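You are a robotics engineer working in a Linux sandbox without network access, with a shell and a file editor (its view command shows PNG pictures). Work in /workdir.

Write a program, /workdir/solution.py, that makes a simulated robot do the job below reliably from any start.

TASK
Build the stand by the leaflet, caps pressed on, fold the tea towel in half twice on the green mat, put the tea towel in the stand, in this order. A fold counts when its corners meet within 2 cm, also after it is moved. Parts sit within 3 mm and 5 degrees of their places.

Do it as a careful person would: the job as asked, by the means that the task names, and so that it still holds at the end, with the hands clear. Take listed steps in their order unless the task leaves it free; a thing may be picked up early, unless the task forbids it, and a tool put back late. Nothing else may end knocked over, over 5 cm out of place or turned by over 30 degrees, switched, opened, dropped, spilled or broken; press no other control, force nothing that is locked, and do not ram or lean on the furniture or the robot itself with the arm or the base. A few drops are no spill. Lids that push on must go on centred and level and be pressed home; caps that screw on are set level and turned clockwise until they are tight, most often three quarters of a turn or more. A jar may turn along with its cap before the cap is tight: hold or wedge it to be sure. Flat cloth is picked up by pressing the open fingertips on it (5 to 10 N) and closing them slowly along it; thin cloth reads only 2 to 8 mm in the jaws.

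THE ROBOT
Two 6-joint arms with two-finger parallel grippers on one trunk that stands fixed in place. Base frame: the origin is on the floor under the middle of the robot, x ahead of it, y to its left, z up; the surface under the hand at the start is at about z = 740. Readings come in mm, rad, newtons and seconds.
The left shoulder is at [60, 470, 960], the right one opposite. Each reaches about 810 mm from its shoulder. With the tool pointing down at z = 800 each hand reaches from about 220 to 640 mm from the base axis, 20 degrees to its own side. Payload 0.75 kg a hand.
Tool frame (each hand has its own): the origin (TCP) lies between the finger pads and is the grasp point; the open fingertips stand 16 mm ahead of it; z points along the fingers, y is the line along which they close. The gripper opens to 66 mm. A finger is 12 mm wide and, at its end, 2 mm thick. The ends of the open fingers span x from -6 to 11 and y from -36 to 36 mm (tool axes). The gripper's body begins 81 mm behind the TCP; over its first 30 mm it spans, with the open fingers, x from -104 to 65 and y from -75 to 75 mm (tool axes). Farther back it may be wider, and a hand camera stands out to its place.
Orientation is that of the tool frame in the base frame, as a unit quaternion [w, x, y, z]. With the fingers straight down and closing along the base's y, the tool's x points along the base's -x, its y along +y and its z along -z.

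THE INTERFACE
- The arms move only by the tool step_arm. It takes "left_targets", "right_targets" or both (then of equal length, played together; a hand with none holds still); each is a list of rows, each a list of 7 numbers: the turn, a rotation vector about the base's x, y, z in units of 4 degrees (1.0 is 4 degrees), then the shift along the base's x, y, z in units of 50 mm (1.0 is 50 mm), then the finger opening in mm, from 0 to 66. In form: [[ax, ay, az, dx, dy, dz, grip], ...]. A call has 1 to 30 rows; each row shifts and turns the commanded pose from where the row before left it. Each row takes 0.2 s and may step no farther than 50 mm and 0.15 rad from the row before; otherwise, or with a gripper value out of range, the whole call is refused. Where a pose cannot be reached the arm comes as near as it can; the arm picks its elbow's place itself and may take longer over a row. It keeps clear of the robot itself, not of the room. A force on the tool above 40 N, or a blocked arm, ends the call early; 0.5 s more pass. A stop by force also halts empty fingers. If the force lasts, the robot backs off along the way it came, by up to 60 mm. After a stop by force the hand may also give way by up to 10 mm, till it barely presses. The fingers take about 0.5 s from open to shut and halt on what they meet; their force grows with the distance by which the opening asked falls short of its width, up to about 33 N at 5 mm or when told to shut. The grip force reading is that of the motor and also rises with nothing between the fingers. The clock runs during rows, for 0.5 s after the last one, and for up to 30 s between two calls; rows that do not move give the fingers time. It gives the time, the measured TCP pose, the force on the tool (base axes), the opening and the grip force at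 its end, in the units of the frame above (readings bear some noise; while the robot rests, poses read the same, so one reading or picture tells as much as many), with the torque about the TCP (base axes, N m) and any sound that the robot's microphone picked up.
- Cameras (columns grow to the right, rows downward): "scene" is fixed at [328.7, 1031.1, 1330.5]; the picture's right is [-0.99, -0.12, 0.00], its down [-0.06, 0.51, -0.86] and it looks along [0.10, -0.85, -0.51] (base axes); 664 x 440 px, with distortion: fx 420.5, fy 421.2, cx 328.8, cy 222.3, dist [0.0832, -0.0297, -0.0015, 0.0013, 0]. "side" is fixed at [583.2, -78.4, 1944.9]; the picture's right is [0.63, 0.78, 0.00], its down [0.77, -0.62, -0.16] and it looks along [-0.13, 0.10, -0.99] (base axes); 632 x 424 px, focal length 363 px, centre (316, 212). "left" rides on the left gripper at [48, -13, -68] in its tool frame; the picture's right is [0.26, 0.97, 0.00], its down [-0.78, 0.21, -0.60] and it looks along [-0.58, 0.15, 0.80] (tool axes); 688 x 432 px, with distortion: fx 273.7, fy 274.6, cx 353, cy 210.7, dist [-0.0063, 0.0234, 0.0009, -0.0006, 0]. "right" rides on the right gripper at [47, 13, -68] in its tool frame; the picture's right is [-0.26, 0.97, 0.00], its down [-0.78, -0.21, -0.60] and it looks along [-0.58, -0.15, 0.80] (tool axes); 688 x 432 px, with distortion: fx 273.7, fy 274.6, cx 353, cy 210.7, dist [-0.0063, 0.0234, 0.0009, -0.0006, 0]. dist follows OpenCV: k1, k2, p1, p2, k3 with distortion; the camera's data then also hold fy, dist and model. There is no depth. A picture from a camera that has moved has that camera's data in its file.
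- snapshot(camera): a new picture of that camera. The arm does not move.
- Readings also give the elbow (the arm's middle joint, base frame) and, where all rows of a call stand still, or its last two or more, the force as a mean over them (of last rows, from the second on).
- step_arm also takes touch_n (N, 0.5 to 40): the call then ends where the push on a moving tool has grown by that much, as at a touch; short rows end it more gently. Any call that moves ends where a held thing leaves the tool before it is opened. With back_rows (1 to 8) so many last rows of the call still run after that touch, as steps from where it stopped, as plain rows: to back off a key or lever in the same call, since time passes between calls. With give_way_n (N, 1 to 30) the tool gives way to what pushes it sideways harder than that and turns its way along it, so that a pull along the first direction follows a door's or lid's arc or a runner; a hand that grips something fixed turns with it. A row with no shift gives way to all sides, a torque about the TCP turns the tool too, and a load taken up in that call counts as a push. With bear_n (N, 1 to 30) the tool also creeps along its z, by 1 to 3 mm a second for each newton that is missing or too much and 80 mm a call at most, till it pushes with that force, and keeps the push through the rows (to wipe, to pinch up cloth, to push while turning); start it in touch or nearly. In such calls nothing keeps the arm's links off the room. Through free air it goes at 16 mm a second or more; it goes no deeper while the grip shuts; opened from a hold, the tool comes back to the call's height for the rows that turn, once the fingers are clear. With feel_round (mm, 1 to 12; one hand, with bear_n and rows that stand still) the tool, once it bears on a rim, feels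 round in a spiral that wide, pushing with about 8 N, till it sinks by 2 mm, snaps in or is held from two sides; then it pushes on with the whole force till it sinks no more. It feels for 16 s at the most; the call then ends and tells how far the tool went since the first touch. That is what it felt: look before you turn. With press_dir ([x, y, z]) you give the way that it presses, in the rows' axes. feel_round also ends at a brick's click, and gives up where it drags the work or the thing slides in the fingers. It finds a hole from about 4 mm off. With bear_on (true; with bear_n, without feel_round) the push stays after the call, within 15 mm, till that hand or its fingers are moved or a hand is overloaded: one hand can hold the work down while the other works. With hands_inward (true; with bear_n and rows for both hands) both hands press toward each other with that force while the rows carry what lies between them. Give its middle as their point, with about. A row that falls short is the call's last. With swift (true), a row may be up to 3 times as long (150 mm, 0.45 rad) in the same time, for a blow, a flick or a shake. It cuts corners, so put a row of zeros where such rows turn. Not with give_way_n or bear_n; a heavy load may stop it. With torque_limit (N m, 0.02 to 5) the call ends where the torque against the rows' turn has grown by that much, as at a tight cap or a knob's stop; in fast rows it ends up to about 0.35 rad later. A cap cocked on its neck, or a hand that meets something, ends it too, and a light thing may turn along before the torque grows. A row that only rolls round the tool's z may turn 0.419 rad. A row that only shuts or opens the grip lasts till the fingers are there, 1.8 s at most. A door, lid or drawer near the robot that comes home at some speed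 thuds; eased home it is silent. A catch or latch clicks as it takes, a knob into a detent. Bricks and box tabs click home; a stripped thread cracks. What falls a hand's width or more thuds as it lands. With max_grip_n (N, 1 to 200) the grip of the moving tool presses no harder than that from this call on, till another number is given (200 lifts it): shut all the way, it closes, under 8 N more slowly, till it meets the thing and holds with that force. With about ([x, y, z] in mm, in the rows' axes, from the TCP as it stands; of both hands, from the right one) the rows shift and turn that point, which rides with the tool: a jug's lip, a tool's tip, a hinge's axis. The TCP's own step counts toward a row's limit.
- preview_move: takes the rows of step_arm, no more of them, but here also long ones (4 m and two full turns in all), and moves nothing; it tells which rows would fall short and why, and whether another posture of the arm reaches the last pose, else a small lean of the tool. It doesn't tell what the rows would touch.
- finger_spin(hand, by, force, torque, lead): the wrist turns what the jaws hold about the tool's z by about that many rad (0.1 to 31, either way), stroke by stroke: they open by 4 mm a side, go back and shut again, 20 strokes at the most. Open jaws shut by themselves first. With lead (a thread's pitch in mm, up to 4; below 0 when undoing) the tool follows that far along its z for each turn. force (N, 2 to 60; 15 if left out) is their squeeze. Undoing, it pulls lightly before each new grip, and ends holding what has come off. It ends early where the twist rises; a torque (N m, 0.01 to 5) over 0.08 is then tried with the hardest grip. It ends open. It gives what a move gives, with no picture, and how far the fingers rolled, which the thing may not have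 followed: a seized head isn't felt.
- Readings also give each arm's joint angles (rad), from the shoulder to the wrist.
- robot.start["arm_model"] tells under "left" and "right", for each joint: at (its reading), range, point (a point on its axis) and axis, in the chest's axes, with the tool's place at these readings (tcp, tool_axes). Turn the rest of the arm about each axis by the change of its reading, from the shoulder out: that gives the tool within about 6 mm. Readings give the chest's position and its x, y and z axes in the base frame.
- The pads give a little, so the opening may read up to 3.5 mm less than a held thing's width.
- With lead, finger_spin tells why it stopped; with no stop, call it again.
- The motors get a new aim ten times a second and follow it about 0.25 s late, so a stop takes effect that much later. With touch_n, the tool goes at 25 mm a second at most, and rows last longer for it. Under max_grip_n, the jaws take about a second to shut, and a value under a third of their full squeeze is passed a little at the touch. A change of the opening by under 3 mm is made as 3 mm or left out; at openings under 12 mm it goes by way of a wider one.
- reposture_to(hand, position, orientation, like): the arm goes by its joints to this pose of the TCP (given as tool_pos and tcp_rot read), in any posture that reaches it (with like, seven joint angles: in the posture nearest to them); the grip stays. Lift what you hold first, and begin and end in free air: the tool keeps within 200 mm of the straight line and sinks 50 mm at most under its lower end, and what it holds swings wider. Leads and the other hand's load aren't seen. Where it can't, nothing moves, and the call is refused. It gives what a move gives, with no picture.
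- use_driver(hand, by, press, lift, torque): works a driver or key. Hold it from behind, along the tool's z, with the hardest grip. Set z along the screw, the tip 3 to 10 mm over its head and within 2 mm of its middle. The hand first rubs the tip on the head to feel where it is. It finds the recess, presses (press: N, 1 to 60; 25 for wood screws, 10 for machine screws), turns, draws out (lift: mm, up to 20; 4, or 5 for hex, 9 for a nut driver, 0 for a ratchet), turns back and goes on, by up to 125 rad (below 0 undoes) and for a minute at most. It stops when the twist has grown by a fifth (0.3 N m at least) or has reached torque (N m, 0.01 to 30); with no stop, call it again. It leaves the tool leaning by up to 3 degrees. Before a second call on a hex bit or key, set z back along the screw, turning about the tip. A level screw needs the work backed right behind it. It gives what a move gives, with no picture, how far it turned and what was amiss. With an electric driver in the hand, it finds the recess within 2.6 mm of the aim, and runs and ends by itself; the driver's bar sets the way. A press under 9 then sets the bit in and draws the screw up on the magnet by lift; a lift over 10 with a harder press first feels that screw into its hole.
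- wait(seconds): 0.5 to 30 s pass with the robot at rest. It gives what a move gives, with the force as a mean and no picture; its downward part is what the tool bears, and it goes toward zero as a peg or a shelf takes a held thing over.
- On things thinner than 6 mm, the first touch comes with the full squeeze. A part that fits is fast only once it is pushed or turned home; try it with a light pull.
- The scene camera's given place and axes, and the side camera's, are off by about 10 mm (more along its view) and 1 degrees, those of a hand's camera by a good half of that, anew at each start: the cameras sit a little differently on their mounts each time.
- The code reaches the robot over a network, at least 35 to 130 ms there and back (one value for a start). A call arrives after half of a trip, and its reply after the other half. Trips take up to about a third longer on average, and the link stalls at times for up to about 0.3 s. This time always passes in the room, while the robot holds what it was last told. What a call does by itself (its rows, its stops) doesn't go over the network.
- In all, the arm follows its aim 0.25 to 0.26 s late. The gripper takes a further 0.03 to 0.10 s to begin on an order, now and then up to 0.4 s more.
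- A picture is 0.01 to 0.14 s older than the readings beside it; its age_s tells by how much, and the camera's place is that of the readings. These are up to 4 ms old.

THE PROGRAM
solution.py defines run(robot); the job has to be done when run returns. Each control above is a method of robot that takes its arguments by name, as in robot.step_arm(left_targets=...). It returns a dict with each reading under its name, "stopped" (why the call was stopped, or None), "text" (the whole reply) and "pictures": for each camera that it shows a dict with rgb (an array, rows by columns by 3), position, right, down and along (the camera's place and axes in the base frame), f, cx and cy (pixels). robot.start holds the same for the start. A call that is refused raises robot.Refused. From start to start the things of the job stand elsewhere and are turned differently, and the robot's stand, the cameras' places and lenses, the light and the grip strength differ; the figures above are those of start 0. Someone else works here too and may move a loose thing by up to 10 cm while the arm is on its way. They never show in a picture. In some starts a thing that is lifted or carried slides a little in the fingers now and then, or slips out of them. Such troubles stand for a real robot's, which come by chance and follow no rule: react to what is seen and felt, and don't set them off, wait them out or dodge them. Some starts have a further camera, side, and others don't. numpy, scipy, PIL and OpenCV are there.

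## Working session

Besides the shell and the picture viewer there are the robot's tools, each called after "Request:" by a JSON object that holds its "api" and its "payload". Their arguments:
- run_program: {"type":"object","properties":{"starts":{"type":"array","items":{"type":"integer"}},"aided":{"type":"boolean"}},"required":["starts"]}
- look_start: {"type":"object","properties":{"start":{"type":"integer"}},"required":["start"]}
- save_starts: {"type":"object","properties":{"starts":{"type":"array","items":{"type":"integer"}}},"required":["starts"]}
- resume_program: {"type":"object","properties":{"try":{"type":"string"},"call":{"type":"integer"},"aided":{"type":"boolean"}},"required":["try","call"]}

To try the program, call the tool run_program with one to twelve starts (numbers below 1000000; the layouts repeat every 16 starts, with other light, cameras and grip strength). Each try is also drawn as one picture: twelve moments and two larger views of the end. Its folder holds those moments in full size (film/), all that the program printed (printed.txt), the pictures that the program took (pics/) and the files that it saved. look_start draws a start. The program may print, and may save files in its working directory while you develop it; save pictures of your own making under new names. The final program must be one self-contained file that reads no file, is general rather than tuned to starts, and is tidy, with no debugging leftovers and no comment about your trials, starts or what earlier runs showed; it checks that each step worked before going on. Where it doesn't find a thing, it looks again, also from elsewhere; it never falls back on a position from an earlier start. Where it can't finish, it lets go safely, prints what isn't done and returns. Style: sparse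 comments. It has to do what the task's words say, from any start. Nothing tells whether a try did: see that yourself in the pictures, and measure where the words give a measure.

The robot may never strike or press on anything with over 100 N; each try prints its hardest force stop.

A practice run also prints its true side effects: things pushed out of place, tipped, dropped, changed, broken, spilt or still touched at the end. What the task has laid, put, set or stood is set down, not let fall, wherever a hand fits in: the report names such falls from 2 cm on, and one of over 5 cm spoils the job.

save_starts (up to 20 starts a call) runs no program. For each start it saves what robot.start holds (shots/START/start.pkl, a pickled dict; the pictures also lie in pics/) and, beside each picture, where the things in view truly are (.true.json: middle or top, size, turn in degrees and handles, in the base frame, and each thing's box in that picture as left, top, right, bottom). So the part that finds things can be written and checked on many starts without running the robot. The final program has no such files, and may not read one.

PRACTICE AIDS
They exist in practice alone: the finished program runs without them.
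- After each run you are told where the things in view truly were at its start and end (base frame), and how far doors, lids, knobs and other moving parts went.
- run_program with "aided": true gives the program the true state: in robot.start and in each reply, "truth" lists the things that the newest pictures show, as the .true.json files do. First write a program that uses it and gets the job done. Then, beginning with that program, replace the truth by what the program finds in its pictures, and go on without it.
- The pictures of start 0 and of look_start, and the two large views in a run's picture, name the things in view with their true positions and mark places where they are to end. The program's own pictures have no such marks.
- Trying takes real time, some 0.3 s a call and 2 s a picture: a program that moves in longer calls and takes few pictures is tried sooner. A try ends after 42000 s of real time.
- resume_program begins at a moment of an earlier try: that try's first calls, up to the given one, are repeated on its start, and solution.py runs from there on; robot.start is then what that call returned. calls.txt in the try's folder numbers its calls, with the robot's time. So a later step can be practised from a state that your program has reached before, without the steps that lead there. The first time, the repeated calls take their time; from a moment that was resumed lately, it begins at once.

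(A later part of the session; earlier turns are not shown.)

View /workdir/view/a.png

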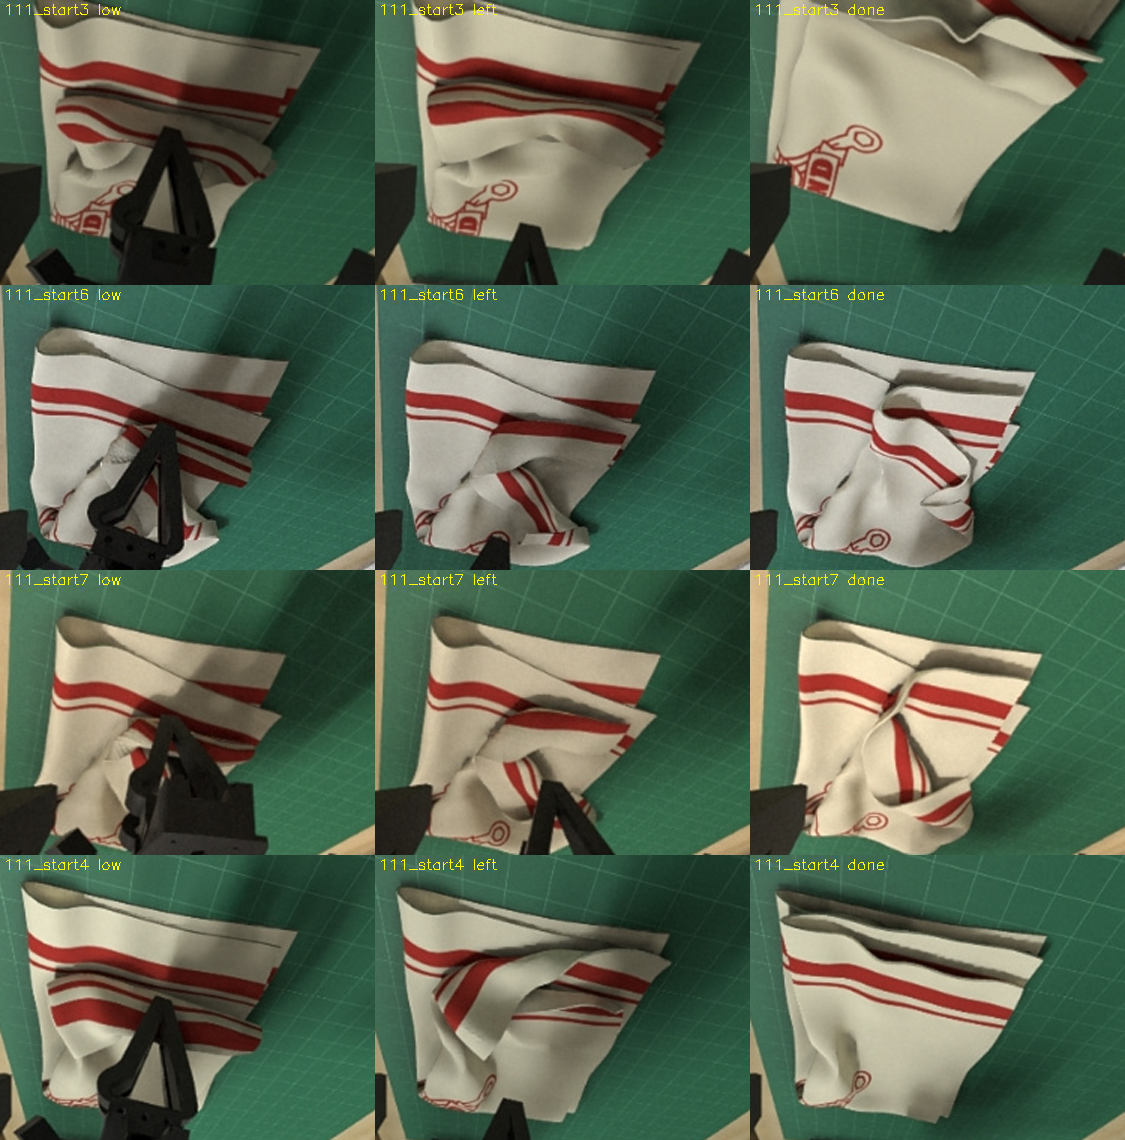

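```bash
cd /workdir/dev; for r in 111_start{3,8,4,5,6,7}; do echo $r $(grep -E "PEEK.*(end|scooped)" ../runs/$r/log.txt | head -2 | sed -E 's/.*\[\[[^]]*\],(\[[^]]*\],\[[^]]*\]).*/\1/') $(grep -E "PRESSED|^FAR \[|CHECKPOINT fold1" ../runs/$r/log.txt); done; BOX=150,0,550,300 COLS=4 python3 t53.py scooped 111_start{3,8,4,5,6,7,11,15}
```

```text
111_start3 [417,-157,741],[420,-154,742] [403,-141,741],[405,-143,742] CHECKPOINT fold1 200 t 315.2 PRESSED [-0.99 -1.08 1.47] tilt 0.82 FAR [275.07 -18. 0. ] 0.36 4.6
111_start8 [417,-192,741],[419,-186,742] [403,-173,743],[414,-171,763] CHECKPOINT fold1 200 t 318.8 PRESSED [ 0.52 -0.83 0.44] tilt 0.91 FAR [275.15 -5.47 0. ] 0.61 3.5
111_start4 [415,-150,741],[421,-150,743] [391,-140,741],[405,-145,741] CHECKPOINT fold1 198 t 322.6 PRESSED [ 0.55 -0.25 -0. ] tilt 0.96 FAR [280.78 -16.91 0. ] 0.57 3.2
111_start5 [470,-291,741],[471,-294,743] [449,-282,742],[462,-284,741] CHECKPOINT fold1 174 t 280.8 PRESSED [ 0.29 -1.97 1.08] tilt 0.78 FAR [278.22 -10.02 0. ] 3.51 3.1
111_start6 [412,-138,741],[416,-137,743] [395,-125,749],[400,-132,749] CHECKPOINT fold1 174 t 274.8 PRESSED [-0.18 -0.71 0.09] tilt 0.65 FAR [310.86 1.53 0. ] 8.48 10.7
111_start7 [419,-275,741],[425,-272,742] [399,-266,747],[410,-269,749] CHECKPOINT fold1 175 t 276.3 PRESSED [-0.33 -0.61 0.48] tilt 0.81 FAR [308.82 3.91 0. ] 9.55 10.2
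```

View /workdir/view/a.png

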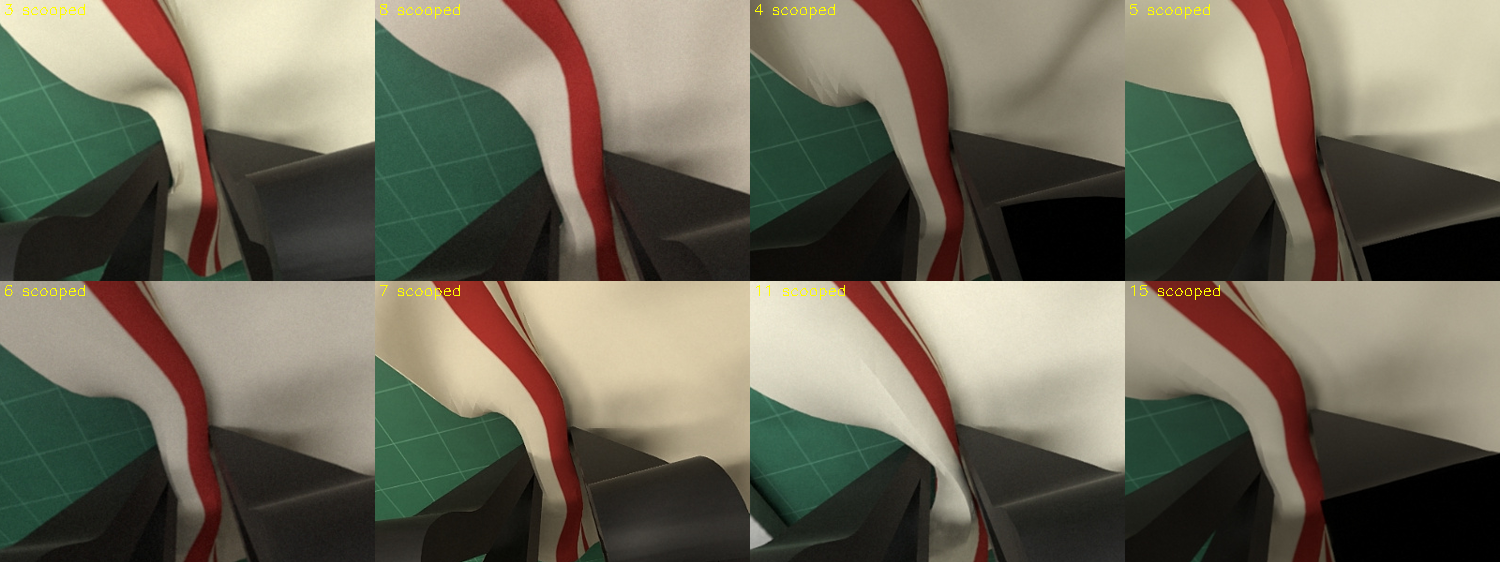

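```bash
cd /workdir/runs && for r in 095* 096* 100* 105* 111_start1?; do echo $r $(grep -E "^SCOOP" $r/log.txt | head -1 | sed -E 's/ +/ /g; s/\[ /[/' | cut -d' ' -f2,3) "|" $(grep -E "^FAR \[" $r/log.txt | sed -E 's/.*\] //') "|" $(grep -E "PEEK.*(laid1)" $r/log.txt | sed 's/.*gaps//') "|" $(grep -E "PEEK.*(done|combed)" $r/log.txt | tail -1| sed 's/.*gaps//'); done
```

```text
095_start18 [3.5 -3.7 | 1.03 3.5 | [-7,1,1] [13,8,2] | [-3,-6,2] [2,14,-7] second [6,0,-8] [1,-20,1] worst 20
095_start25 [15.5 -5.3 | 1.44 15.5 | [-9,1,1] [7,7,1] | [-10,0,2] [4,4,-9] second [3,-11,-12] [-11,-15,-1] worst 19
095_start29 [3. -3. | 1.62 2.8 | [-4,-8,2] [2,-3,2] | [-25,-17,3] [4,2,1] second [11,-6,2] [-18,-25,4] worst 31
095_start34 [8.2 -5.5 | 3.63 3.0 | [-8,0,2] [7,7,1] |
095_start41 [15.1 -5.1 | 1.0 14.8 | [-8,2,1] [10,7,2] | [-8,0,2] [2,5,-11] second [3,-8,-14] [-7,-13,-1] worst 16
095_start45 [9.6 -4.2 | 2.11 3.1 | [-9,-8,2] [-1,-3,1] | [-18,-17,-4] [1,0,2] second [2,-19,4] [-17,-36,-2] worst 40
095_start50 | | [-46,-1,112] [25,30,0] |
095_start57 [9.1 -5.1 | | [-8,2,1] [10,9,2] |
095_start61 [12. -6. | | [-6,-6,2] [0,-2,2] |
096_start28 [4.2 -5.1 | 3.6 2.9 | [-4,-4,1] [4,3,1] |
100_start28 [1.9 -3.6 | | | [-1,-14,2] [-1,16,-6] second [-8,16,-8] [-8,-14,0] worst 20
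105_start105 -0.11 [3. | 1.79 3.0 | [-5,4,1] [12,9,2] | [-1,-5,2] [5,13,-5] second [1,6,-8] [-5,-12,-1] worst 15
105_start109 -0.04 [3.8 | 1.12 3.6 | [-12,-5,2] [2,3,1] | [-12,-3,2] [8,2,-3] second [10,-7,-7] [-10,-12,-2] worst 16
105_start114 -0.09 [14.3 | 1.06 3.1 | [-5,-2,2] [6,5,1] | [-4,-3,2] [-1,5,-7] second [-6,7,-10] [-9,-1,-1] worst 14
105_start121 0.09 [17.1 | 1.68 16.3 | [-5,5,1] [15,13,1] | [-5,3,1] [13,3,-1] second [12,-2,-5] [-6,-2,-3] worst 13
105_start125 -0.14 [15.7 | 2.23 4.1 | [-10,-3,2] [3,4,1] | [-11,-3,2] [3,17,-3] second [7,10,-12] [-7,-10,-7] worst 18
105_start130 -0.52 [13.3 | 7.83 10.9 | [-5,-1,2] [8,8,0] | [15,-31,1] [22,213,-14]
105_start137 -0.8 [15.2 | 4.31 10.2 | [-5,-3,2] [2,2,1] | [6,-27,2] [-89,142,6]
105_start141 -1.1 [6.2 | 0.07 4.4 | [-11,-3,2] [4,5,1] | [-12,-3,2] [-3,9,-10] second [4,10,-13] [-5,-2,-1] worst 17
105_start98 | | |
111_start11 2.14 [11.8 | 1.25 3.4 | [-1,0,2] [11,17,0] | [-1,-2,2] [3,17,-11] second [4,8,-15] [0,-11,-2] worst 20
111_start15 2.28 [13.4 | 1.17 3.2 | [-6,-4,2] [10,7,2] | [-6,-5,2] [5,19,-4] second [5,17,-10] [-6,-7,-4] worst 20
```

```bash
cd /workdir/runs; for r in 111*; do echo ${r#111_start} $(grep -E "^PINCH" $r/log.txt | awk '{print $3,$4}') "|" $(grep -E "^FAR edge" $r/log.txt | tail -1 | sed -E 's/.*lower/lower/; s/(\.[0-9]*)//g') "|" $(grep -E "^released" $r/log.txt | sed -E 's/(\.[0-9]*)//g; s/released//') "|" $(grep -E "PEEK.*edge" $r/log.txt | tail -1 | sed -E 's/.*edge (\[\[[^]]*\],\[[^]]*\]).*/\1/') $(grep -E "PEEK.*(laid1)" $r/log.txt | sed 's/.*laid1//; s/,74[0-9]\]/]/g'); done; grep -E "^CORNER|PEEK.*towel" 111_start15/log.txt | tail -3; grep -E "^CORNER|PEEK.*towel" 111_start8/log.txt | tail -3
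```

```text
11 0.0 2.8 5.0 2.5 | lower [ -1 -0 33 -20] top [ -2 40 25 -31] | [426 32] 2 [ -1 -11 4] [-4 14 3] | [[420,233,741],[417,-140,774] [[419,234],[422,-164],[433,-147],[418,234]] gaps [-1,0,2] [11,17,0]
15 10.0 2.8 22.5 2.8 | lower [-0 1 3 -1] top [ 7 43 3 -43] | [470 26] -0 [ -2 -12 4 ] [-3 13 4] | [[475,227,741],[465,-174,741] [[477,227],[465,-174],[475,-167],[471,223]] gaps [-6,-4,2] [10,7,2]
3 0.0 2.9 10.0 2.9 | lower [-4 3 0 -0] top [ 1 45 1 -38] | [420 44] -1 [ -2 -13 3] [-3 12 5] | [[430,242,741],[417,-156,741] [[433,243],[417,-157],[420,-154],[425,239]] gaps [-8,-4,2] [3,3,1]
4 0.0 2.7 7.5 2.7 | lower [ 3 -2 2 -6] top [ 7 40 2 -44] | [421 46] -1 [ -2 -12 3 ] [-3 12 4] | [[424,250,741],[416,-149,741] [[427,250],[415,-150],[421,-150],[422,245]] gaps [-5,-5,2] [6,0,2]
5 40.0 5.0 0.0 5.3 | lower [-3 7 2 2] top [ 3 49 3 -36] | [468 -86] 0 [ -2 -12 5] [-0 15 4] | [[471,107,741],[470,-290,741] [[475,111],[470,-291],[471,-294],[479,103]] gaps [4,-8,2] [1,-3,2]
6 0.0 4.4 10.0 3.3 | lower [ 2 -3 -0 -5] top [ 5 39 -0 -43] | [418 57] -1 [ -3 -13 3] [-2 9 3] | [[423,261,741],[413,-138,741] [[426,263],[412,-138],[416,-137],[419,256]] gaps [-7,-7,2] [4,1,2]
7 17.5 3.1 0.0 2.7 | lower [ -2 -14 -2 -0] top [ 1 25 -7 -41] | [415 -78] -0 [ -3 -14 4] [-0 11 3 ] | [[420,128,741],[419,-271,741] [[422,124],[419,-275],[425,-272],[426,118]] gaps [4,-6,2] [6,3,1]
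8 0.0 2.7 0.0 2.7 | lower [13 -2 11 -4] top [ 17 39 8 -46] | [426 4] 0 [ -2 -10 3] [-2 11 3] | [[412,207,741],[417,-192,741] [[413,210],[417,-192],[419,-186],[405,207]] gaps [-8,-3,2] [2,6,1]
PEEK 131 towel [[305,231,741],[311,-169,741],[586,-176,741],[582,221,741]] gaps [277,-10,0] [275,-7,0]
CORNER left [581.49 223.61 741.  ] 6.0 0.92
CORNER right [ 593.5 -168.5  741. ] 0.0 0.93
PEEK 155 towel [[251,200,741],[262,-199,741],[537,-196,741],[526,198,741]] gaps [275,-2,0] [275,3,0]
CORNER left [540.11 196.49 741.  ] 7.5 0.9
CORNER right [ 550.5 -198.5  741. ] 0.0 0.93
```

```bash
cd /workdir && wc -l src/*.py && cat src/h_towel.py
```

```text
   116 src/a_geom.py
   312 src/b_arm.py
   215 src/c_shot.py
   129 src/d_fit.py
   326 src/e_find.py
   130 src/f_hand.py
   445 src/g_build.py
   330 src/h_towel.py
    43 src/i_run.py
  2046 total


# ---------------------------------------------------------------- the towel

P = dict(aside=12, ahead=18, roll=15, rate=2.4, outside=6, slide=4, taut=7, scoop2=64, hem2=50, reach=275, low=9, across2=8, roll2=0, pin=8,  #dev
         lanes=((0, -108, 10), (-20, -85, 7), (20, -85, 7)), lag=0, tilt2=0.8, force2=10, twist=12, squeeze=14, squeeze3=200, bite=21,  #dev
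         stops=((-15, 110, 90, 0), (-25, 20, 90, 0.18), (-15, -55, 85, 0.55), (35, -80, 65, 0.82), (78, -72, 42, 1), (82, -56, 8, 1)))  #dev
PINCH = 48.0
STAND_BOX = [list(itertools.product(np.linspace(-146, 146, 9), (-116, 116), (-12, 0)))]
BUILT_BOX = [list(itertools.product(np.linspace(-146, 146, 9), (-116, 116), (-12, WOOD_TOP)))]
HALF_WIDTH = 68.0


def over(arm, point, heading, pitch=0.0, roll=0.0):
    """The fingertips at point, the hand leaning as far as its reach asks for."""
    point = np.asarray(point, float)
    pose = frame(point, spin(toward(heading) * roll)) @ tip_pose(np.zeros(3), heading, pitch)
    return leaned(arm, pose, point, 0.12)


def tips(arm):
    return apply(arm.pose, TIP * UP)


class Folder(Builder):
    """Folds the towel and lays it in the stand."""

    def cloth(self, shots):
        box = BUILT_BOX if self.built else STAND_BOX
        return ClothView([shot.without(box, self.stand) for shot in shots], self.mat)

    def look_over_mat(self, places, tag):
        shots = []
        for arm in self.arms:
            shots += [self.look(arm, np.array([x, self.mat[1, 3] + arm.side * 160, CLOTH]), 0, 340, 12, 8, tag) for x in places]
            self.rest(arm)
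        return self.cloth(shots)

    def lane(self):
        """The y at which the open towel lies on the mat, clear of the stand."""
        return max(self.mat[1, 3] + np.clip(-self.mat[1, 3], -15, 15), apply(self.stand, STAND_BOX[0])[:, 1].max() + 225)

    def square_towel(self, ahead):
        """Slides the open towel until it lies square, so far ahead of the mat's middle; returns its pose."""
        for attempt in range(3):
            towel, share = self.look_over_mat((310, 460, 600), 'towel').whole(TOWEL)
            home = frame([self.mat[0, 3] + ahead, self.lane(), CLOTH])
            say('TOWEL', towel[:3, 3], float(deg(bearing(towel[:, 0]))), float(share), 'home', home[:3, 3]); peek(self, 'towel')  #dev
            if share < 0.4:
                raise Trouble('the towel does not lie open')
            spots = {arm: np.array([np.clip((home - towel)[0, 3], -60, 45), arm.side * 145, 0]) for arm in self.arms}
            if attempt == 2 or max(norm(apply(home, spot) - apply(towel, spot)) for spot in spots.values()) < 16:
                return towel
            overlap = 135 - apply(inverse(self.stand) @ towel, [[x, -TOWEL[1], 0] for x in (-TOWEL[0], TOWEL[0])])[:, 1].min()
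            self.slide([towel, shifted(towel, max(overlap, 0) * self.stand[:3, 1]), home], spots)

    def pinch_corner(self, arm, towel):
        """Pinches up the far corner on the arm's side; returns the hand's pitch."""
        guess = towel @ frame([TOWEL[0], arm.side * TOWEL[1], 0])
        for distance, reach in ((210, 40), (280, 70)):
            shot = self.look(arm, apply(guess, [-25, -arm.side * 25, 0]), 0, distance, 13, 12, 'corner')
            corner, share = self.cloth([shot]).corner(guess, arm.side, (50, 50), reach)
            say('CORNER', arm.name, corner[:3, 3], float(deg(bearing(corner[:, 0]))), float(share))  #dev
            if share > 0.6:
                break
        if share < 0.4:
            raise Trouble('a corner of the towel is not where it was')
        heading, inward = bearing(corner[:, 0]), -arm.side * corner[:3, 1]
        end = apply(corner, [-P['ahead'], 0, 0]) + (P['aside'] + PINCH) * inward
        pitch = least_pitch(arm, end - 8 * corner[:3, 0], heading)
        end -= 18 * pitch * corner[:3, 0]
        start = end - (PINCH / 2 - 1) * inward
        self.travel(arm, tip_pose(start + 70 * UP, heading, pitch), tip_pose(start + 9 * UP, heading, pitch), opening=PINCH)
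        self.settle(arm, within=2)
        self.move(arm, tip_pose(start - 6 * UP, heading, pitch), speed=30)
        self.move_together({arm: [tip_pose(end - 6 * UP, heading, pitch)]}, speed=12, pressing=True, grips={arm: 0})
        self.jaws(arm, 0, 2)
        say('PINCH', arm.name, float(deg(pitch)), arm.opening, arm.force, (arm.pose - arm.goal)[:3, 3])  #dev
        self.move(arm, tip_pose(end + 14 * UP, heading, pitch), speed=60)
        if arm.opening < 1:
            raise Trouble(f'the {arm.name} hand missed the towel')
        return pitch

    def far_corners(self, edge, legs, reach, tag):
        """The corners at both ends of a far edge as each hand sees them from where it is, and how well."""
        found = [self.cloth([self.shoot(arm, tag)]).corner(edge @ frame([0, arm.side * TOWEL[1], 0]), arm.side, legs, reach, 6)
                 for arm in self.arms]
        corners, shares = np.array([corner[:3, 3] for corner, _ in found]), np.array([share for _, share in found])
        c = peek(self, tag); say('FAR', tag, corners[:, :2].ravel(), shares, *([] if c is None else ['lower', (corners - c[[0, 1]])[:, :2].ravel(), 'top', (corners - c[[3, 2]])[:, :2].ravel()]))  #dev
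        return corners, shares

    def fold_lengthwise(self):
        """Lifts the towel by its far corners, lays half of it toward the robot and the other half back over it."""
        towel = self.square_towel(-42)
        pitches = {arm: self.pinch_corner(arm, towel) for arm in self.arms}
        span, length = norm((self.left.goal - self.right.goal)[:2, 3]), 2 * TOWEL[0] - P['ahead']
        edge = frame([self.mat[0, 3] - 12, self.lane() - 10, CLOTH])

        def both(*stops):
            """Each stop: where the held edge is, from where it is to end, its height and the added pitch and roll."""
            return {arm: [over(arm, apply(edge, [x - P['ahead'], arm.side * span / 2, height]), bearing(edge[:, 0]),
                               min(pitch + rad(lean), rad(38)), arm.side * rad(roll)) for x, height, lean, roll in stops]
                    for arm, pitch in pitches.items()}

        lift = both((95, length, 35, 0))
        self.move_together({arm: [shifted(arm.goal, [-40, 0, 120])] + lift[arm] for arm in self.arms}, speed=120)
        for _ in range(8):
            span += 8
            self.move_together(both((95, length, 35, 0)))
            reached = (tips(self.left) - tips(self.right))[1]
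            if span - reached > 4:
                break
        span = reached
        say('span', span, self.left.opening, self.right.opening); peek(self, 'hang')  #dev
        self.move_together(both((75, length - 70, 30, 0), (-20, 145, 15, 0), (-104, 140, 5, 0)), speed=80)
        edge = shifted(edge, [-8, 10, 0])
        stops = (-80, 80, 25, 0), (-35, 44, 35, 0)
        for look in range(4):
            self.move_together(both(*stops), speed=80)
            expected = apply(edge, [[0, TOWEL[1], 0], [0, -TOWEL[1], 0]])
            corners, shares = self.far_corners(edge, (16, 30), 16 if look and shares.min() > 0.45 else 40, 'edge')
            corners = np.where(shares[:, None] > 0.45, corners, expected + 6 * edge[:3, 0])
            edge = frame(corners.mean(0), rz(bearing(corners[0] - corners[1]) - np.pi / 2))
            if look and shares.min() > 0.45:
                break
            stops = (-10, 28, 28, 0),
        self.strip = edge @ frame([-HALF_WIDTH, 0, 0])
        edge = edge @ frame([-1, 0, 0])
        self.move_together(both((0, 24, 5, P['roll']), (1, 8, 0, P['roll'] / 2)), speed=60)
        self.move_together(both((1, -2, 0, 0)), speed=30)
        span += 60
        self.move_together(both((1, -2, 0, 0)), speed=20, pressing=True, grips=dict.fromkeys(self.arms, PINCH))
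        say('released', edge[:2, 3], float(deg(bearing(edge[:, 0]))), *[(arm.pose - arm.goal)[:3, 3] for arm in self.arms])  #dev
        self.move_together({arm: [raised(arm.pose, 15), leaned(arm, raised(arm.goal, 130))] for arm in self.arms}, speed=80)
        peek(self, 'laid1')  #dev
        self.free_hands()

    def slide(self, stops, spots):
        """Presses the fingertips on spots of the towel, {arm: spot}, and takes it, taut, through three level poses."""
        start, between, end = stops

        def poses(height, stretch, *places):
            return {arm: [over(arm, apply(place, spot + [0, arm.side * stretch, height]), 0) for place in places]
                    for arm, spot in spots.items()}

        for arm in spots:
            self.travel(arm, *poses(45, 0, start)[arm], *poses(14, 0, start)[arm], opening=0)
        self.move_together(poses(2, 0, start), speed=30)
        self.move_together(poses(2, P['taut'], start, *[blend(between, end, share) for share in np.linspace(0, 1, 5)]),
                           speed=50, push=dict.fromkeys(spots, -P['slide'] * UP))
        say('   slide', *[tips(arm) - apply(end, spot) for arm, spot in spots.items()], float(norm(tips(self.left) - tips(self.right))))  #dev
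        for arm in spots:
            arm.goal = arm.pose
        self.move_together({arm: [raised(arm.pose, 15), leaned(arm, raised(arm.pose, 70))] for arm in spots}, speed=80)
        for arm in spots:
            self.rest(arm)

    def measure_end(self, arm, guess, half=HALF_WIDTH):
        """The end of the folded towel near guess, with x pointing out of it, and half its width."""
        for _ in range(2):
            spot = apply(guess, [-15, 0, 0])
            view = self.cloth([self.look(arm, spot, arm.natural_heading(spot), 280, 14, 12, 'end')])
            found = [view.corner(guess @ frame([0, side * half, 0]), side, (45, 45), 45, 18) for side in (1, -1)]
            (first, second), share = (corner[:3, 3] for corner, _ in found), min(share for _, share in found)
            say('END', arm.name, first, second, float(norm(first - second)), float(deg(bearing(first - second))) - 90, float(share)); peek(self, 'end')  #dev
            if share > 0.5 and abs(norm(first - second) / 2 - half) < 12:
                return frame((first + second) / 2, rz(bearing(first - second) - np.pi / 2)), norm(first - second) / 2
            guess = frame((first + second) / 2, guess[:3, :3])
        raise Trouble('an end of the towel is not where it was')

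    def scoop(self, arm, edge, opening, tilt=2.0, force=10):
        """Gathers all layers at an edge, whose x points into the cloth: one finger pins them and the other sweeps in."""
        inward, pin = edge[:3, 0], apply(edge, [opening - P['outside'], 0, 0])
        heading = handy(arm, pin, bearing(edge[:, 1]))
        pitch = max(least_pitch(arm, spot, heading) for spot in (pin, edge[:3, 3]))
        poses = [frame(pin, spin(np.cross(inward, UP) * rad(angle))) @ tip_pose(ahead * inward, heading, pitch)
                 for ahead, angle in np.linspace((-opening / 2, tilt), (P['lag'], 2 * tilt + 1.6), int(opening / P['rate']))]
        self.travel(arm, raised(poses[0], 50), raised(poses[0], 14), opening=opening)
        self.settle(arm, within=2)
        self.move(arm, poses[0], speed=30)
        push = {arm: -force * UP}
        self.move_together({arm: poses[:1] * 3}, speed=0, push=push)
        say('PRESSED', tips(arm) - apply(arm.goal, TIP * UP), 'tilt', float(deg(arm.pose[2, 1]) * np.sign(arm.pose[:3, 1] @ inward)))  #dev
        self.move_together({arm: poses[1:]}, speed=0, grips={arm: 0}, push=push, max_grip_n=P['squeeze'])
        self.jaws(arm, 0, 2)
        say('SCOOP', float(deg(arm.pose[2, 1]) * np.sign(arm.pose[:3, 1] @ inward)), np.r_[arm.opening, arm.force, tips(arm) - apply(arm.goal, TIP * UP)]); peek(self, 'scooped')  #dev
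        self.shoot(arm, 'scooped')  #dev
        self.move(arm, shifted(poses[-1], 15 * UP - P['lag'] * inward), speed=60)
        if arm.opening < 1:
            raise Trouble(f'the {arm.name} hand missed the towel')

    def fold_across(self):
        """The right hand lays the right end on the left one, which the left hand watches."""
        arm, hem = self.right, P['hem2']
        near, half = self.measure_end(arm, self.strip @ frame([0, -TOWEL[1], 0], rz(-np.pi / 2)))
        near = near @ HALF_TURN
        self.scoop(arm, near @ frame([0, -P['across2'], 0]), P['scoop2'], P['tilt2'], P['force2'])
        far = near @ frame([P['reach'], 0, 0])

        def path(*stops):
            """Each stop: where the held end is from the far one, its height and the hand's roll."""
            return [over(arm, apply(far, [x - hem, -P['across2'], height]), bearing(far[:, 0]) - np.pi / 2, 0, rad(roll))
                    for x, height, roll in stops]

        self.move(arm, *path((-225, 60, 0), (-265, 110, 0), (-235, 120, 0), (-180, 140, 0), (-130, 120, 10)), speed=80)
        far, half = self.measure_end(self.left, far)
        say('FAR', apply(inverse(near), far[:3, 3]), float(deg(bearing(far[:, 0]) - bearing(near[:, 0]))), arm.opening)  #dev
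        watch(self, self.left, apply(far, [-25, -10, 15]), bearing(-far[:, 0]) + 0.2, 250, 45)  #dev
        roll, low = P['roll2'], P['low']
        self.move(arm, *path((-60, 80, 0), (-25, 45, roll), (-6, 24, roll), (0, 14, roll)), speed=60)
        self.settle(arm, within=2, tries=3)
        peek(self, 'low')  #dev
        self.move(arm, *path((0, low, roll)), speed=30)
        rise = OPEN / 2 * abs(arm.goal[2, 1])
        self.move_together({arm: [raised(arm.goal, rise)]}, speed=4, grips={arm: OPEN})
        self.jaws(arm, OPEN, 2)
        peek(self, 'opened')  #dev
        self.move(arm, shifted(arm.pose, -15 * arm.pose[:3, 2]), leaned(arm, shifted(arm.goal, -70 * arm.goal[:3, 2])), speed=60)
        peek(self, 'left')  #dev
        self.folded = far @ frame([-FOLDED[1], 0, 0], rz(-np.pi / 2))
        self.smooth(far)

    def smooth(self, far):
        """The right hand holds the fold down while the left one strokes the hem flat."""
        heading = bearing(far[:, 0])
        self.watcher = None  #dev
        pin = over(self.right, apply(far, [-178, 0, 3.4]), heading - np.pi / 2, 0, rad(25))
        self.right.grip = 16
        self.move(self.right, raised(pin, 70), raised(pin, 25))
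        self.move(self.right, raised(pin, 4), speed=30)
        self.move_together({self.right: [raised(pin, 4)] * 3}, speed=0, push={self.right: -P['pin'] * UP})
        for y, start, height in P['lanes']:
            poses = [tip_pose(apply(far, [x, y, z]), heading + np.pi, rad(35))
                     for x, z in ((-20, 60), (start, 55), (start, height + 4), (start + 15, height), (-8, height), (-8, 55))]
            self.move(self.left, *poses[:3])
            self.settle(self.left, within=2, tries=3)
            self.move(self.left, *poses[3:5], speed=40)
            say('STROKE', tips(self.left) - apply(self.left.goal, TIP * UP), tips(self.right) - apply(self.right.goal, TIP * UP))  #dev
            self.move(self.left, poses[5])
            peek(self, 'combed')  #dev
        self.move(self.left, shifted(self.left.goal, [0, 80, 60]))
        self.move(self.right, raised(self.right.pose, 15), raised(pin, 70), speed=60)
        watch(self, self.left, apply(far, [-25, -10, 15]), bearing(-far[:, 0]) + 0.2, 250, 45); peek(self, 'done'); self.watcher = None  #dev
        self.rest(self.left)

    def find_folded(self):
        """Brings the folded towel's pose up to date: x points to its open side and y to its open end."""
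        shots = [self.look(self.right, self.folded[:3, 3] + [x, 0, 0], 0.3, 340, 12, 8, 'folded') for x in (-70, 70)]
        pose, share = self.cloth(shots).whole(FOLDED)
        say('FOLDED', pose[:3, 3], float(deg(bearing(pose[:, 0]))), float(share), 'moved', (inverse(self.folded) @ pose)[:2, 3])  #dev
        if share < 0.4:
            raise Trouble('the folded towel was not found')
        self.folded = pose if pose[:3, 0] @ self.folded[:3, 0] > 0 else pose @ HALF_TURN

    def steer(self, arm, end):
        """Presses the open fingertips on the folded towel and takes it to another level pose."""
        start, spot = self.folded, [-20, -35, 4]
        turn = wrap(bearing(end[:, 0]) - bearing(start[:, 0]))
        heading = arm.natural_heading(apply(start, spot)) - 0.2
        stops = [(apply(blend(start, end, share), spot), heading + 1.12 * share * turn) for share in np.linspace(0, 1, 5)]
        pitch = max(rad(10), *(least_pitch(arm, *stop) for stop in stops))
        poses, push = [tip_pose(*stop, pitch) for stop in stops], {arm: -P['twist'] * UP}
        self.travel(arm, raised(poses[0], 70), raised(poses[0], 16), opening=OPEN)
        self.move(arm, poses[0], speed=30)
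        self.move_together({arm: poses[:1] * 2}, speed=0, push=push)
        self.folded = end
        self.move_together({arm: poses[1:]}, speed=60, push=push)
        for _ in range(2):
            short = at_height((poses[-1] - arm.pose)[:3, 3], 0)
            say('   steer', short)  #dev
            if 3 < norm(short) < 25:
                self.move_together({arm: [shifted(arm.goal, 0.8 * short)]}, speed=30, push=push)
        arm.goal = arm.pose
        self.move(arm, raised(arm.pose, 15), leaned(arm, raised(arm.pose, 120)), speed=80)

    def take_closed_corner(self, arm):
        """Sweeps the corner where both folds meet together from its two sides."""
        corner = self.folded @ frame([*-FOLDED, 0]) @ HALF_TURN
        shot = self.look(arm, apply(corner, [-25, -25, 0]), bearing(corner[:, 0]) + 0.8, 230, 13, 12, 'closed')
        corner, share = self.cloth([shot]).corner(corner, 1, (90, 70), 40, 18)
        say('CLOSED', corner[:3, 3], float(deg(bearing(-corner[:, 0]))), float(share), 'moved', apply(inverse(self.folded), corner[:3, 3])[:2] + FOLDED)  #dev
        if share < 0.35:
            raise Trouble('the closed corner of the towel is not where it was')
        corner = corner @ frame(axes=rz(np.pi / 4))
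        pose, push = tip_pose(apply(corner, [-P['bite'], 0, 0]), bearing(corner[:, 0])), {arm: -8 * UP}
        self.travel(arm, raised(pose, 50), raised(pose, 18), opening=OPEN)
        self.settle(arm, within=1.5)
        self.move(arm, raised(pose, 2), speed=30)
        self.move_together({arm: [pose] * 3}, speed=0, push=push)
        self.move_together({arm: [pose] * 27}, speed=0, grips={arm: 0}, push=push, max_grip_n=P['squeeze3'])
        self.jaws(arm, 0, 2)
        say('SCOOP3', np.r_[arm.opening, arm.force, tips(arm) - apply(arm.goal, TIP * UP)]); peek(self, 'stow')  #dev
        self.move(arm, raised(pose, 15), speed=60)
        if arm.opening < 1:
            raise Trouble(f'the {arm.name} hand missed the towel')
        self.move(arm, shifted(pose, 11 * corner[:3, 0] + 80 * UP), speed=60)

    def stow(self):
        """Draws the towel by its closed corner over the left wall and round into the far right corner of the stand."""
        self.measure_stand()
        arm, ahead = self.right, bearing(self.stand[:, 0])
        way = np.pi / 2 + 0.7 * max(ahead, 0)
        self.find_folded()
        self.steer(arm, frame(at_height(apply(self.stand, [-5, DOWEL_Y, 0]) + 190 * toward(way), CLOTH), rz(way - rad(55))))
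        peek(self, 'steered')  #dev
        self.take_closed_corner(arm)
        first = heading_of(arm.goal)
        turn = wrap(ahead - np.pi / 4 - first)
        watch(self, self.left, apply(self.stand, [-10, 130, 20]), -1.2, 400, 45)  #dev
        self.move(arm, *[tip_pose(apply(self.stand, stop), first + share * turn, rad(5)) for *stop, share in P['stops']], speed=60)
        peek(self, 'stow')  #dev
        self.move_together({arm: [raised(arm.goal, 1)] * 8}, speed=0, grips={arm: 50})
        self.move(arm, raised(arm.goal, 110), speed=80)
        peek(self, 'stowed'); self.watcher = None; self.rest(self.left)  #dev

    def tidy(self):
        """Slides the towel in the stand until its open side is clear of the wall."""
        arm, place = self.right, self.stand @ frame([4, -10, 1], ACROSS)
        for attempt in range(3):
            shots = [self.look(arm, self.stand[:3, 3], bearing(self.stand[:, 0]) + turn, 330, 16, 8, 'stowed') for turn in (1.3, -0.2)]
            self.folded, share = find_towel_in(self.stand, shots)
            corners = apply(inverse(self.stand) @ self.folded, [[FOLDED[0], side * FOLDED[1], 0] for side in (-1, 1)])
            say('INSIDE', (inverse(self.stand) @ self.folded)[:2, 3], float(deg(bearing((inverse(self.stand) @ self.folded)[:, 0]))), float(share), corners[:, :2].ravel()); peek(self, 'tidy')  #dev
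            if share < 0.3:
                raise Trouble('the towel does not lie in the stand')
            if (np.abs(corners[:, :2]) < [112, 69 + 8 * attempt]).all():
                self.rest(arm)
                return
            self.steer(arm, place)
        raise Trouble('the towel does not lie clear of the walls')
```

```bash
cd /workdir && cat src/i_run.py && cat dev/e50.py dev/e51.py dev/devtools.py
```

```text
# ---------------------------------------------------------------- the whole job

class Job(Folder):
    def steps(self):
        steps = [('calibrating the hands', self.prepare), ('making room', self.make_room), ('clearing the base', self.park_board)]
        steps += [(f'part {count + 1} of the stand', functools.partial(self.add, count)) for count in range(len(LEAFLET))]
        steps += [(f'cap {count + 1}', functools.partial(self.add_cap, seat)) for count, seat in enumerate(CAP_SEATS)]
        return steps + [('the first fold', self.fold_lengthwise), ('the second fold', self.fold_across),
                        ('putting the towel in the stand', self.stow), ('laying it flat there', self.tidy)]

    def make_room(self):
        self.survey_stand()
        self.square_towel(22)
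        self.free_hands()

    def attempt(self, step):
        """Runs a step; returns what went wrong, if anything did."""
        try:
            step()
        except (Trouble, self.robot.Refused) as trouble:
            say('TROUBLE', self.calls, trouble, '|', *[f.name for f in traceback.extract_tb(trouble.__traceback__)[1:]]); peek(self, 'trouble')  #dev
            return trouble
        return None

    def work(self, steps):
        for done, (name, step) in enumerate(steps):
            for self.troubled in (False, True, True, True):
                trouble = self.attempt(step)
                if trouble is None:
                    break
                self.slats, self.caps = [], []
                self.attempt(self.free_hands)
            else:
                print(f'Stopped at {name}: {trouble}. Not done: {", ".join(name for name, _ in steps[done:])}.')
                return
            checkpoint(self, name)  #dev


def run(robot):
    job = Job(robot)
    job.work(job.steps())
def run(robot):
    try:
        job = Job(robot)
        job.work(job.steps())
        say('END', job.calls, job.clock)
    except Exception:
        say(traceback.format_exc())
VARIANTS = {}
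def run(robot):
    try:
        P.update(VARIANTS.get(start_number() // 16, {}))
        job = Job(robot)
        job.prepare(); job.make_room(); peek(job, 'room')
        job.fold_lengthwise(); checkpoint(job, 'fold1')
        job.fold_across(); checkpoint(job, 'fold2')
        job.find_folded()
    except Exception:
        say(traceback.format_exc())
def watch(rig, arm, target, heading, distance, tilt):
    rig.travel(arm, view_pose(arm, target, heading, distance, 10, tilt), opening=66)
    rig.watcher = arm.name

def peek(rig, tag, cams=('scene',)):
    cams = ([rig.watcher] if getattr(rig, 'watcher', None) else []) + list(cams)
    for c in cams:
        r = rig.robot.snapshot(camera=c); rig.calls += 1
        keep('peek', tag, c, packed(r['pictures'][c]['rgb']))
    rig.truth = r.get('truth')
    for t in rig.truth or []:
        if t['name'] == 'tea towel':
            c = np.array(t['own_corners'])
            f = lambda v: str(np.round(v).astype(int).tolist()).replace(' ', '')
            say('PEEK', rig.calls, tag, f(c), 'gaps', f(c[3] - c[0]), f(c[2] - c[1]), *(['second', f(c[0] - c[1]), f(c[3] - c[2]), 'worst', round(max(norm(a - b) for a in c for b in c))] if norm(c[0] - c[1]) < 100 else []))
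            return np.array(t['own_corners'])

def run_number():
    import os
    return int(os.path.basename(os.getcwd()).split('_')[0])

def start_number():
    import os
    return int(os.path.basename(os.getcwd()).split('start')[1].split('_')[0])

def checkpoint(job, tag):
    state = {k: v for k, v in vars(job).items() if k not in ('robot', 'reply', 'left', 'right', 'arms', 'built', 'slats', 'truth')}
    state.update(built=len(job.built), left=vars(job.left), right=vars(job.right))
    pickle.dump(state, open(f'state_{job.calls}.pkl', 'wb')); say('CHECKPOINT', tag, job.calls, 't', job.clock)

def restored(cls, robot, run, call):
    class R:
        start = pickle.load(open(f'/workdir/shots/{start_number() % 16}/start.pkl', 'rb'))
    job = cls(R); job.robot = robot
    state = pickle.load(open(f'/workdir/runs/{run:03d}_start{start_number()}/state_{call}.pkl', 'rb'))
    for arm in job.arms: vars(arm).update(state.pop(arm.name))
    vars(job).update(state); job.built = LEAFLET[:job.built]
    return job
```

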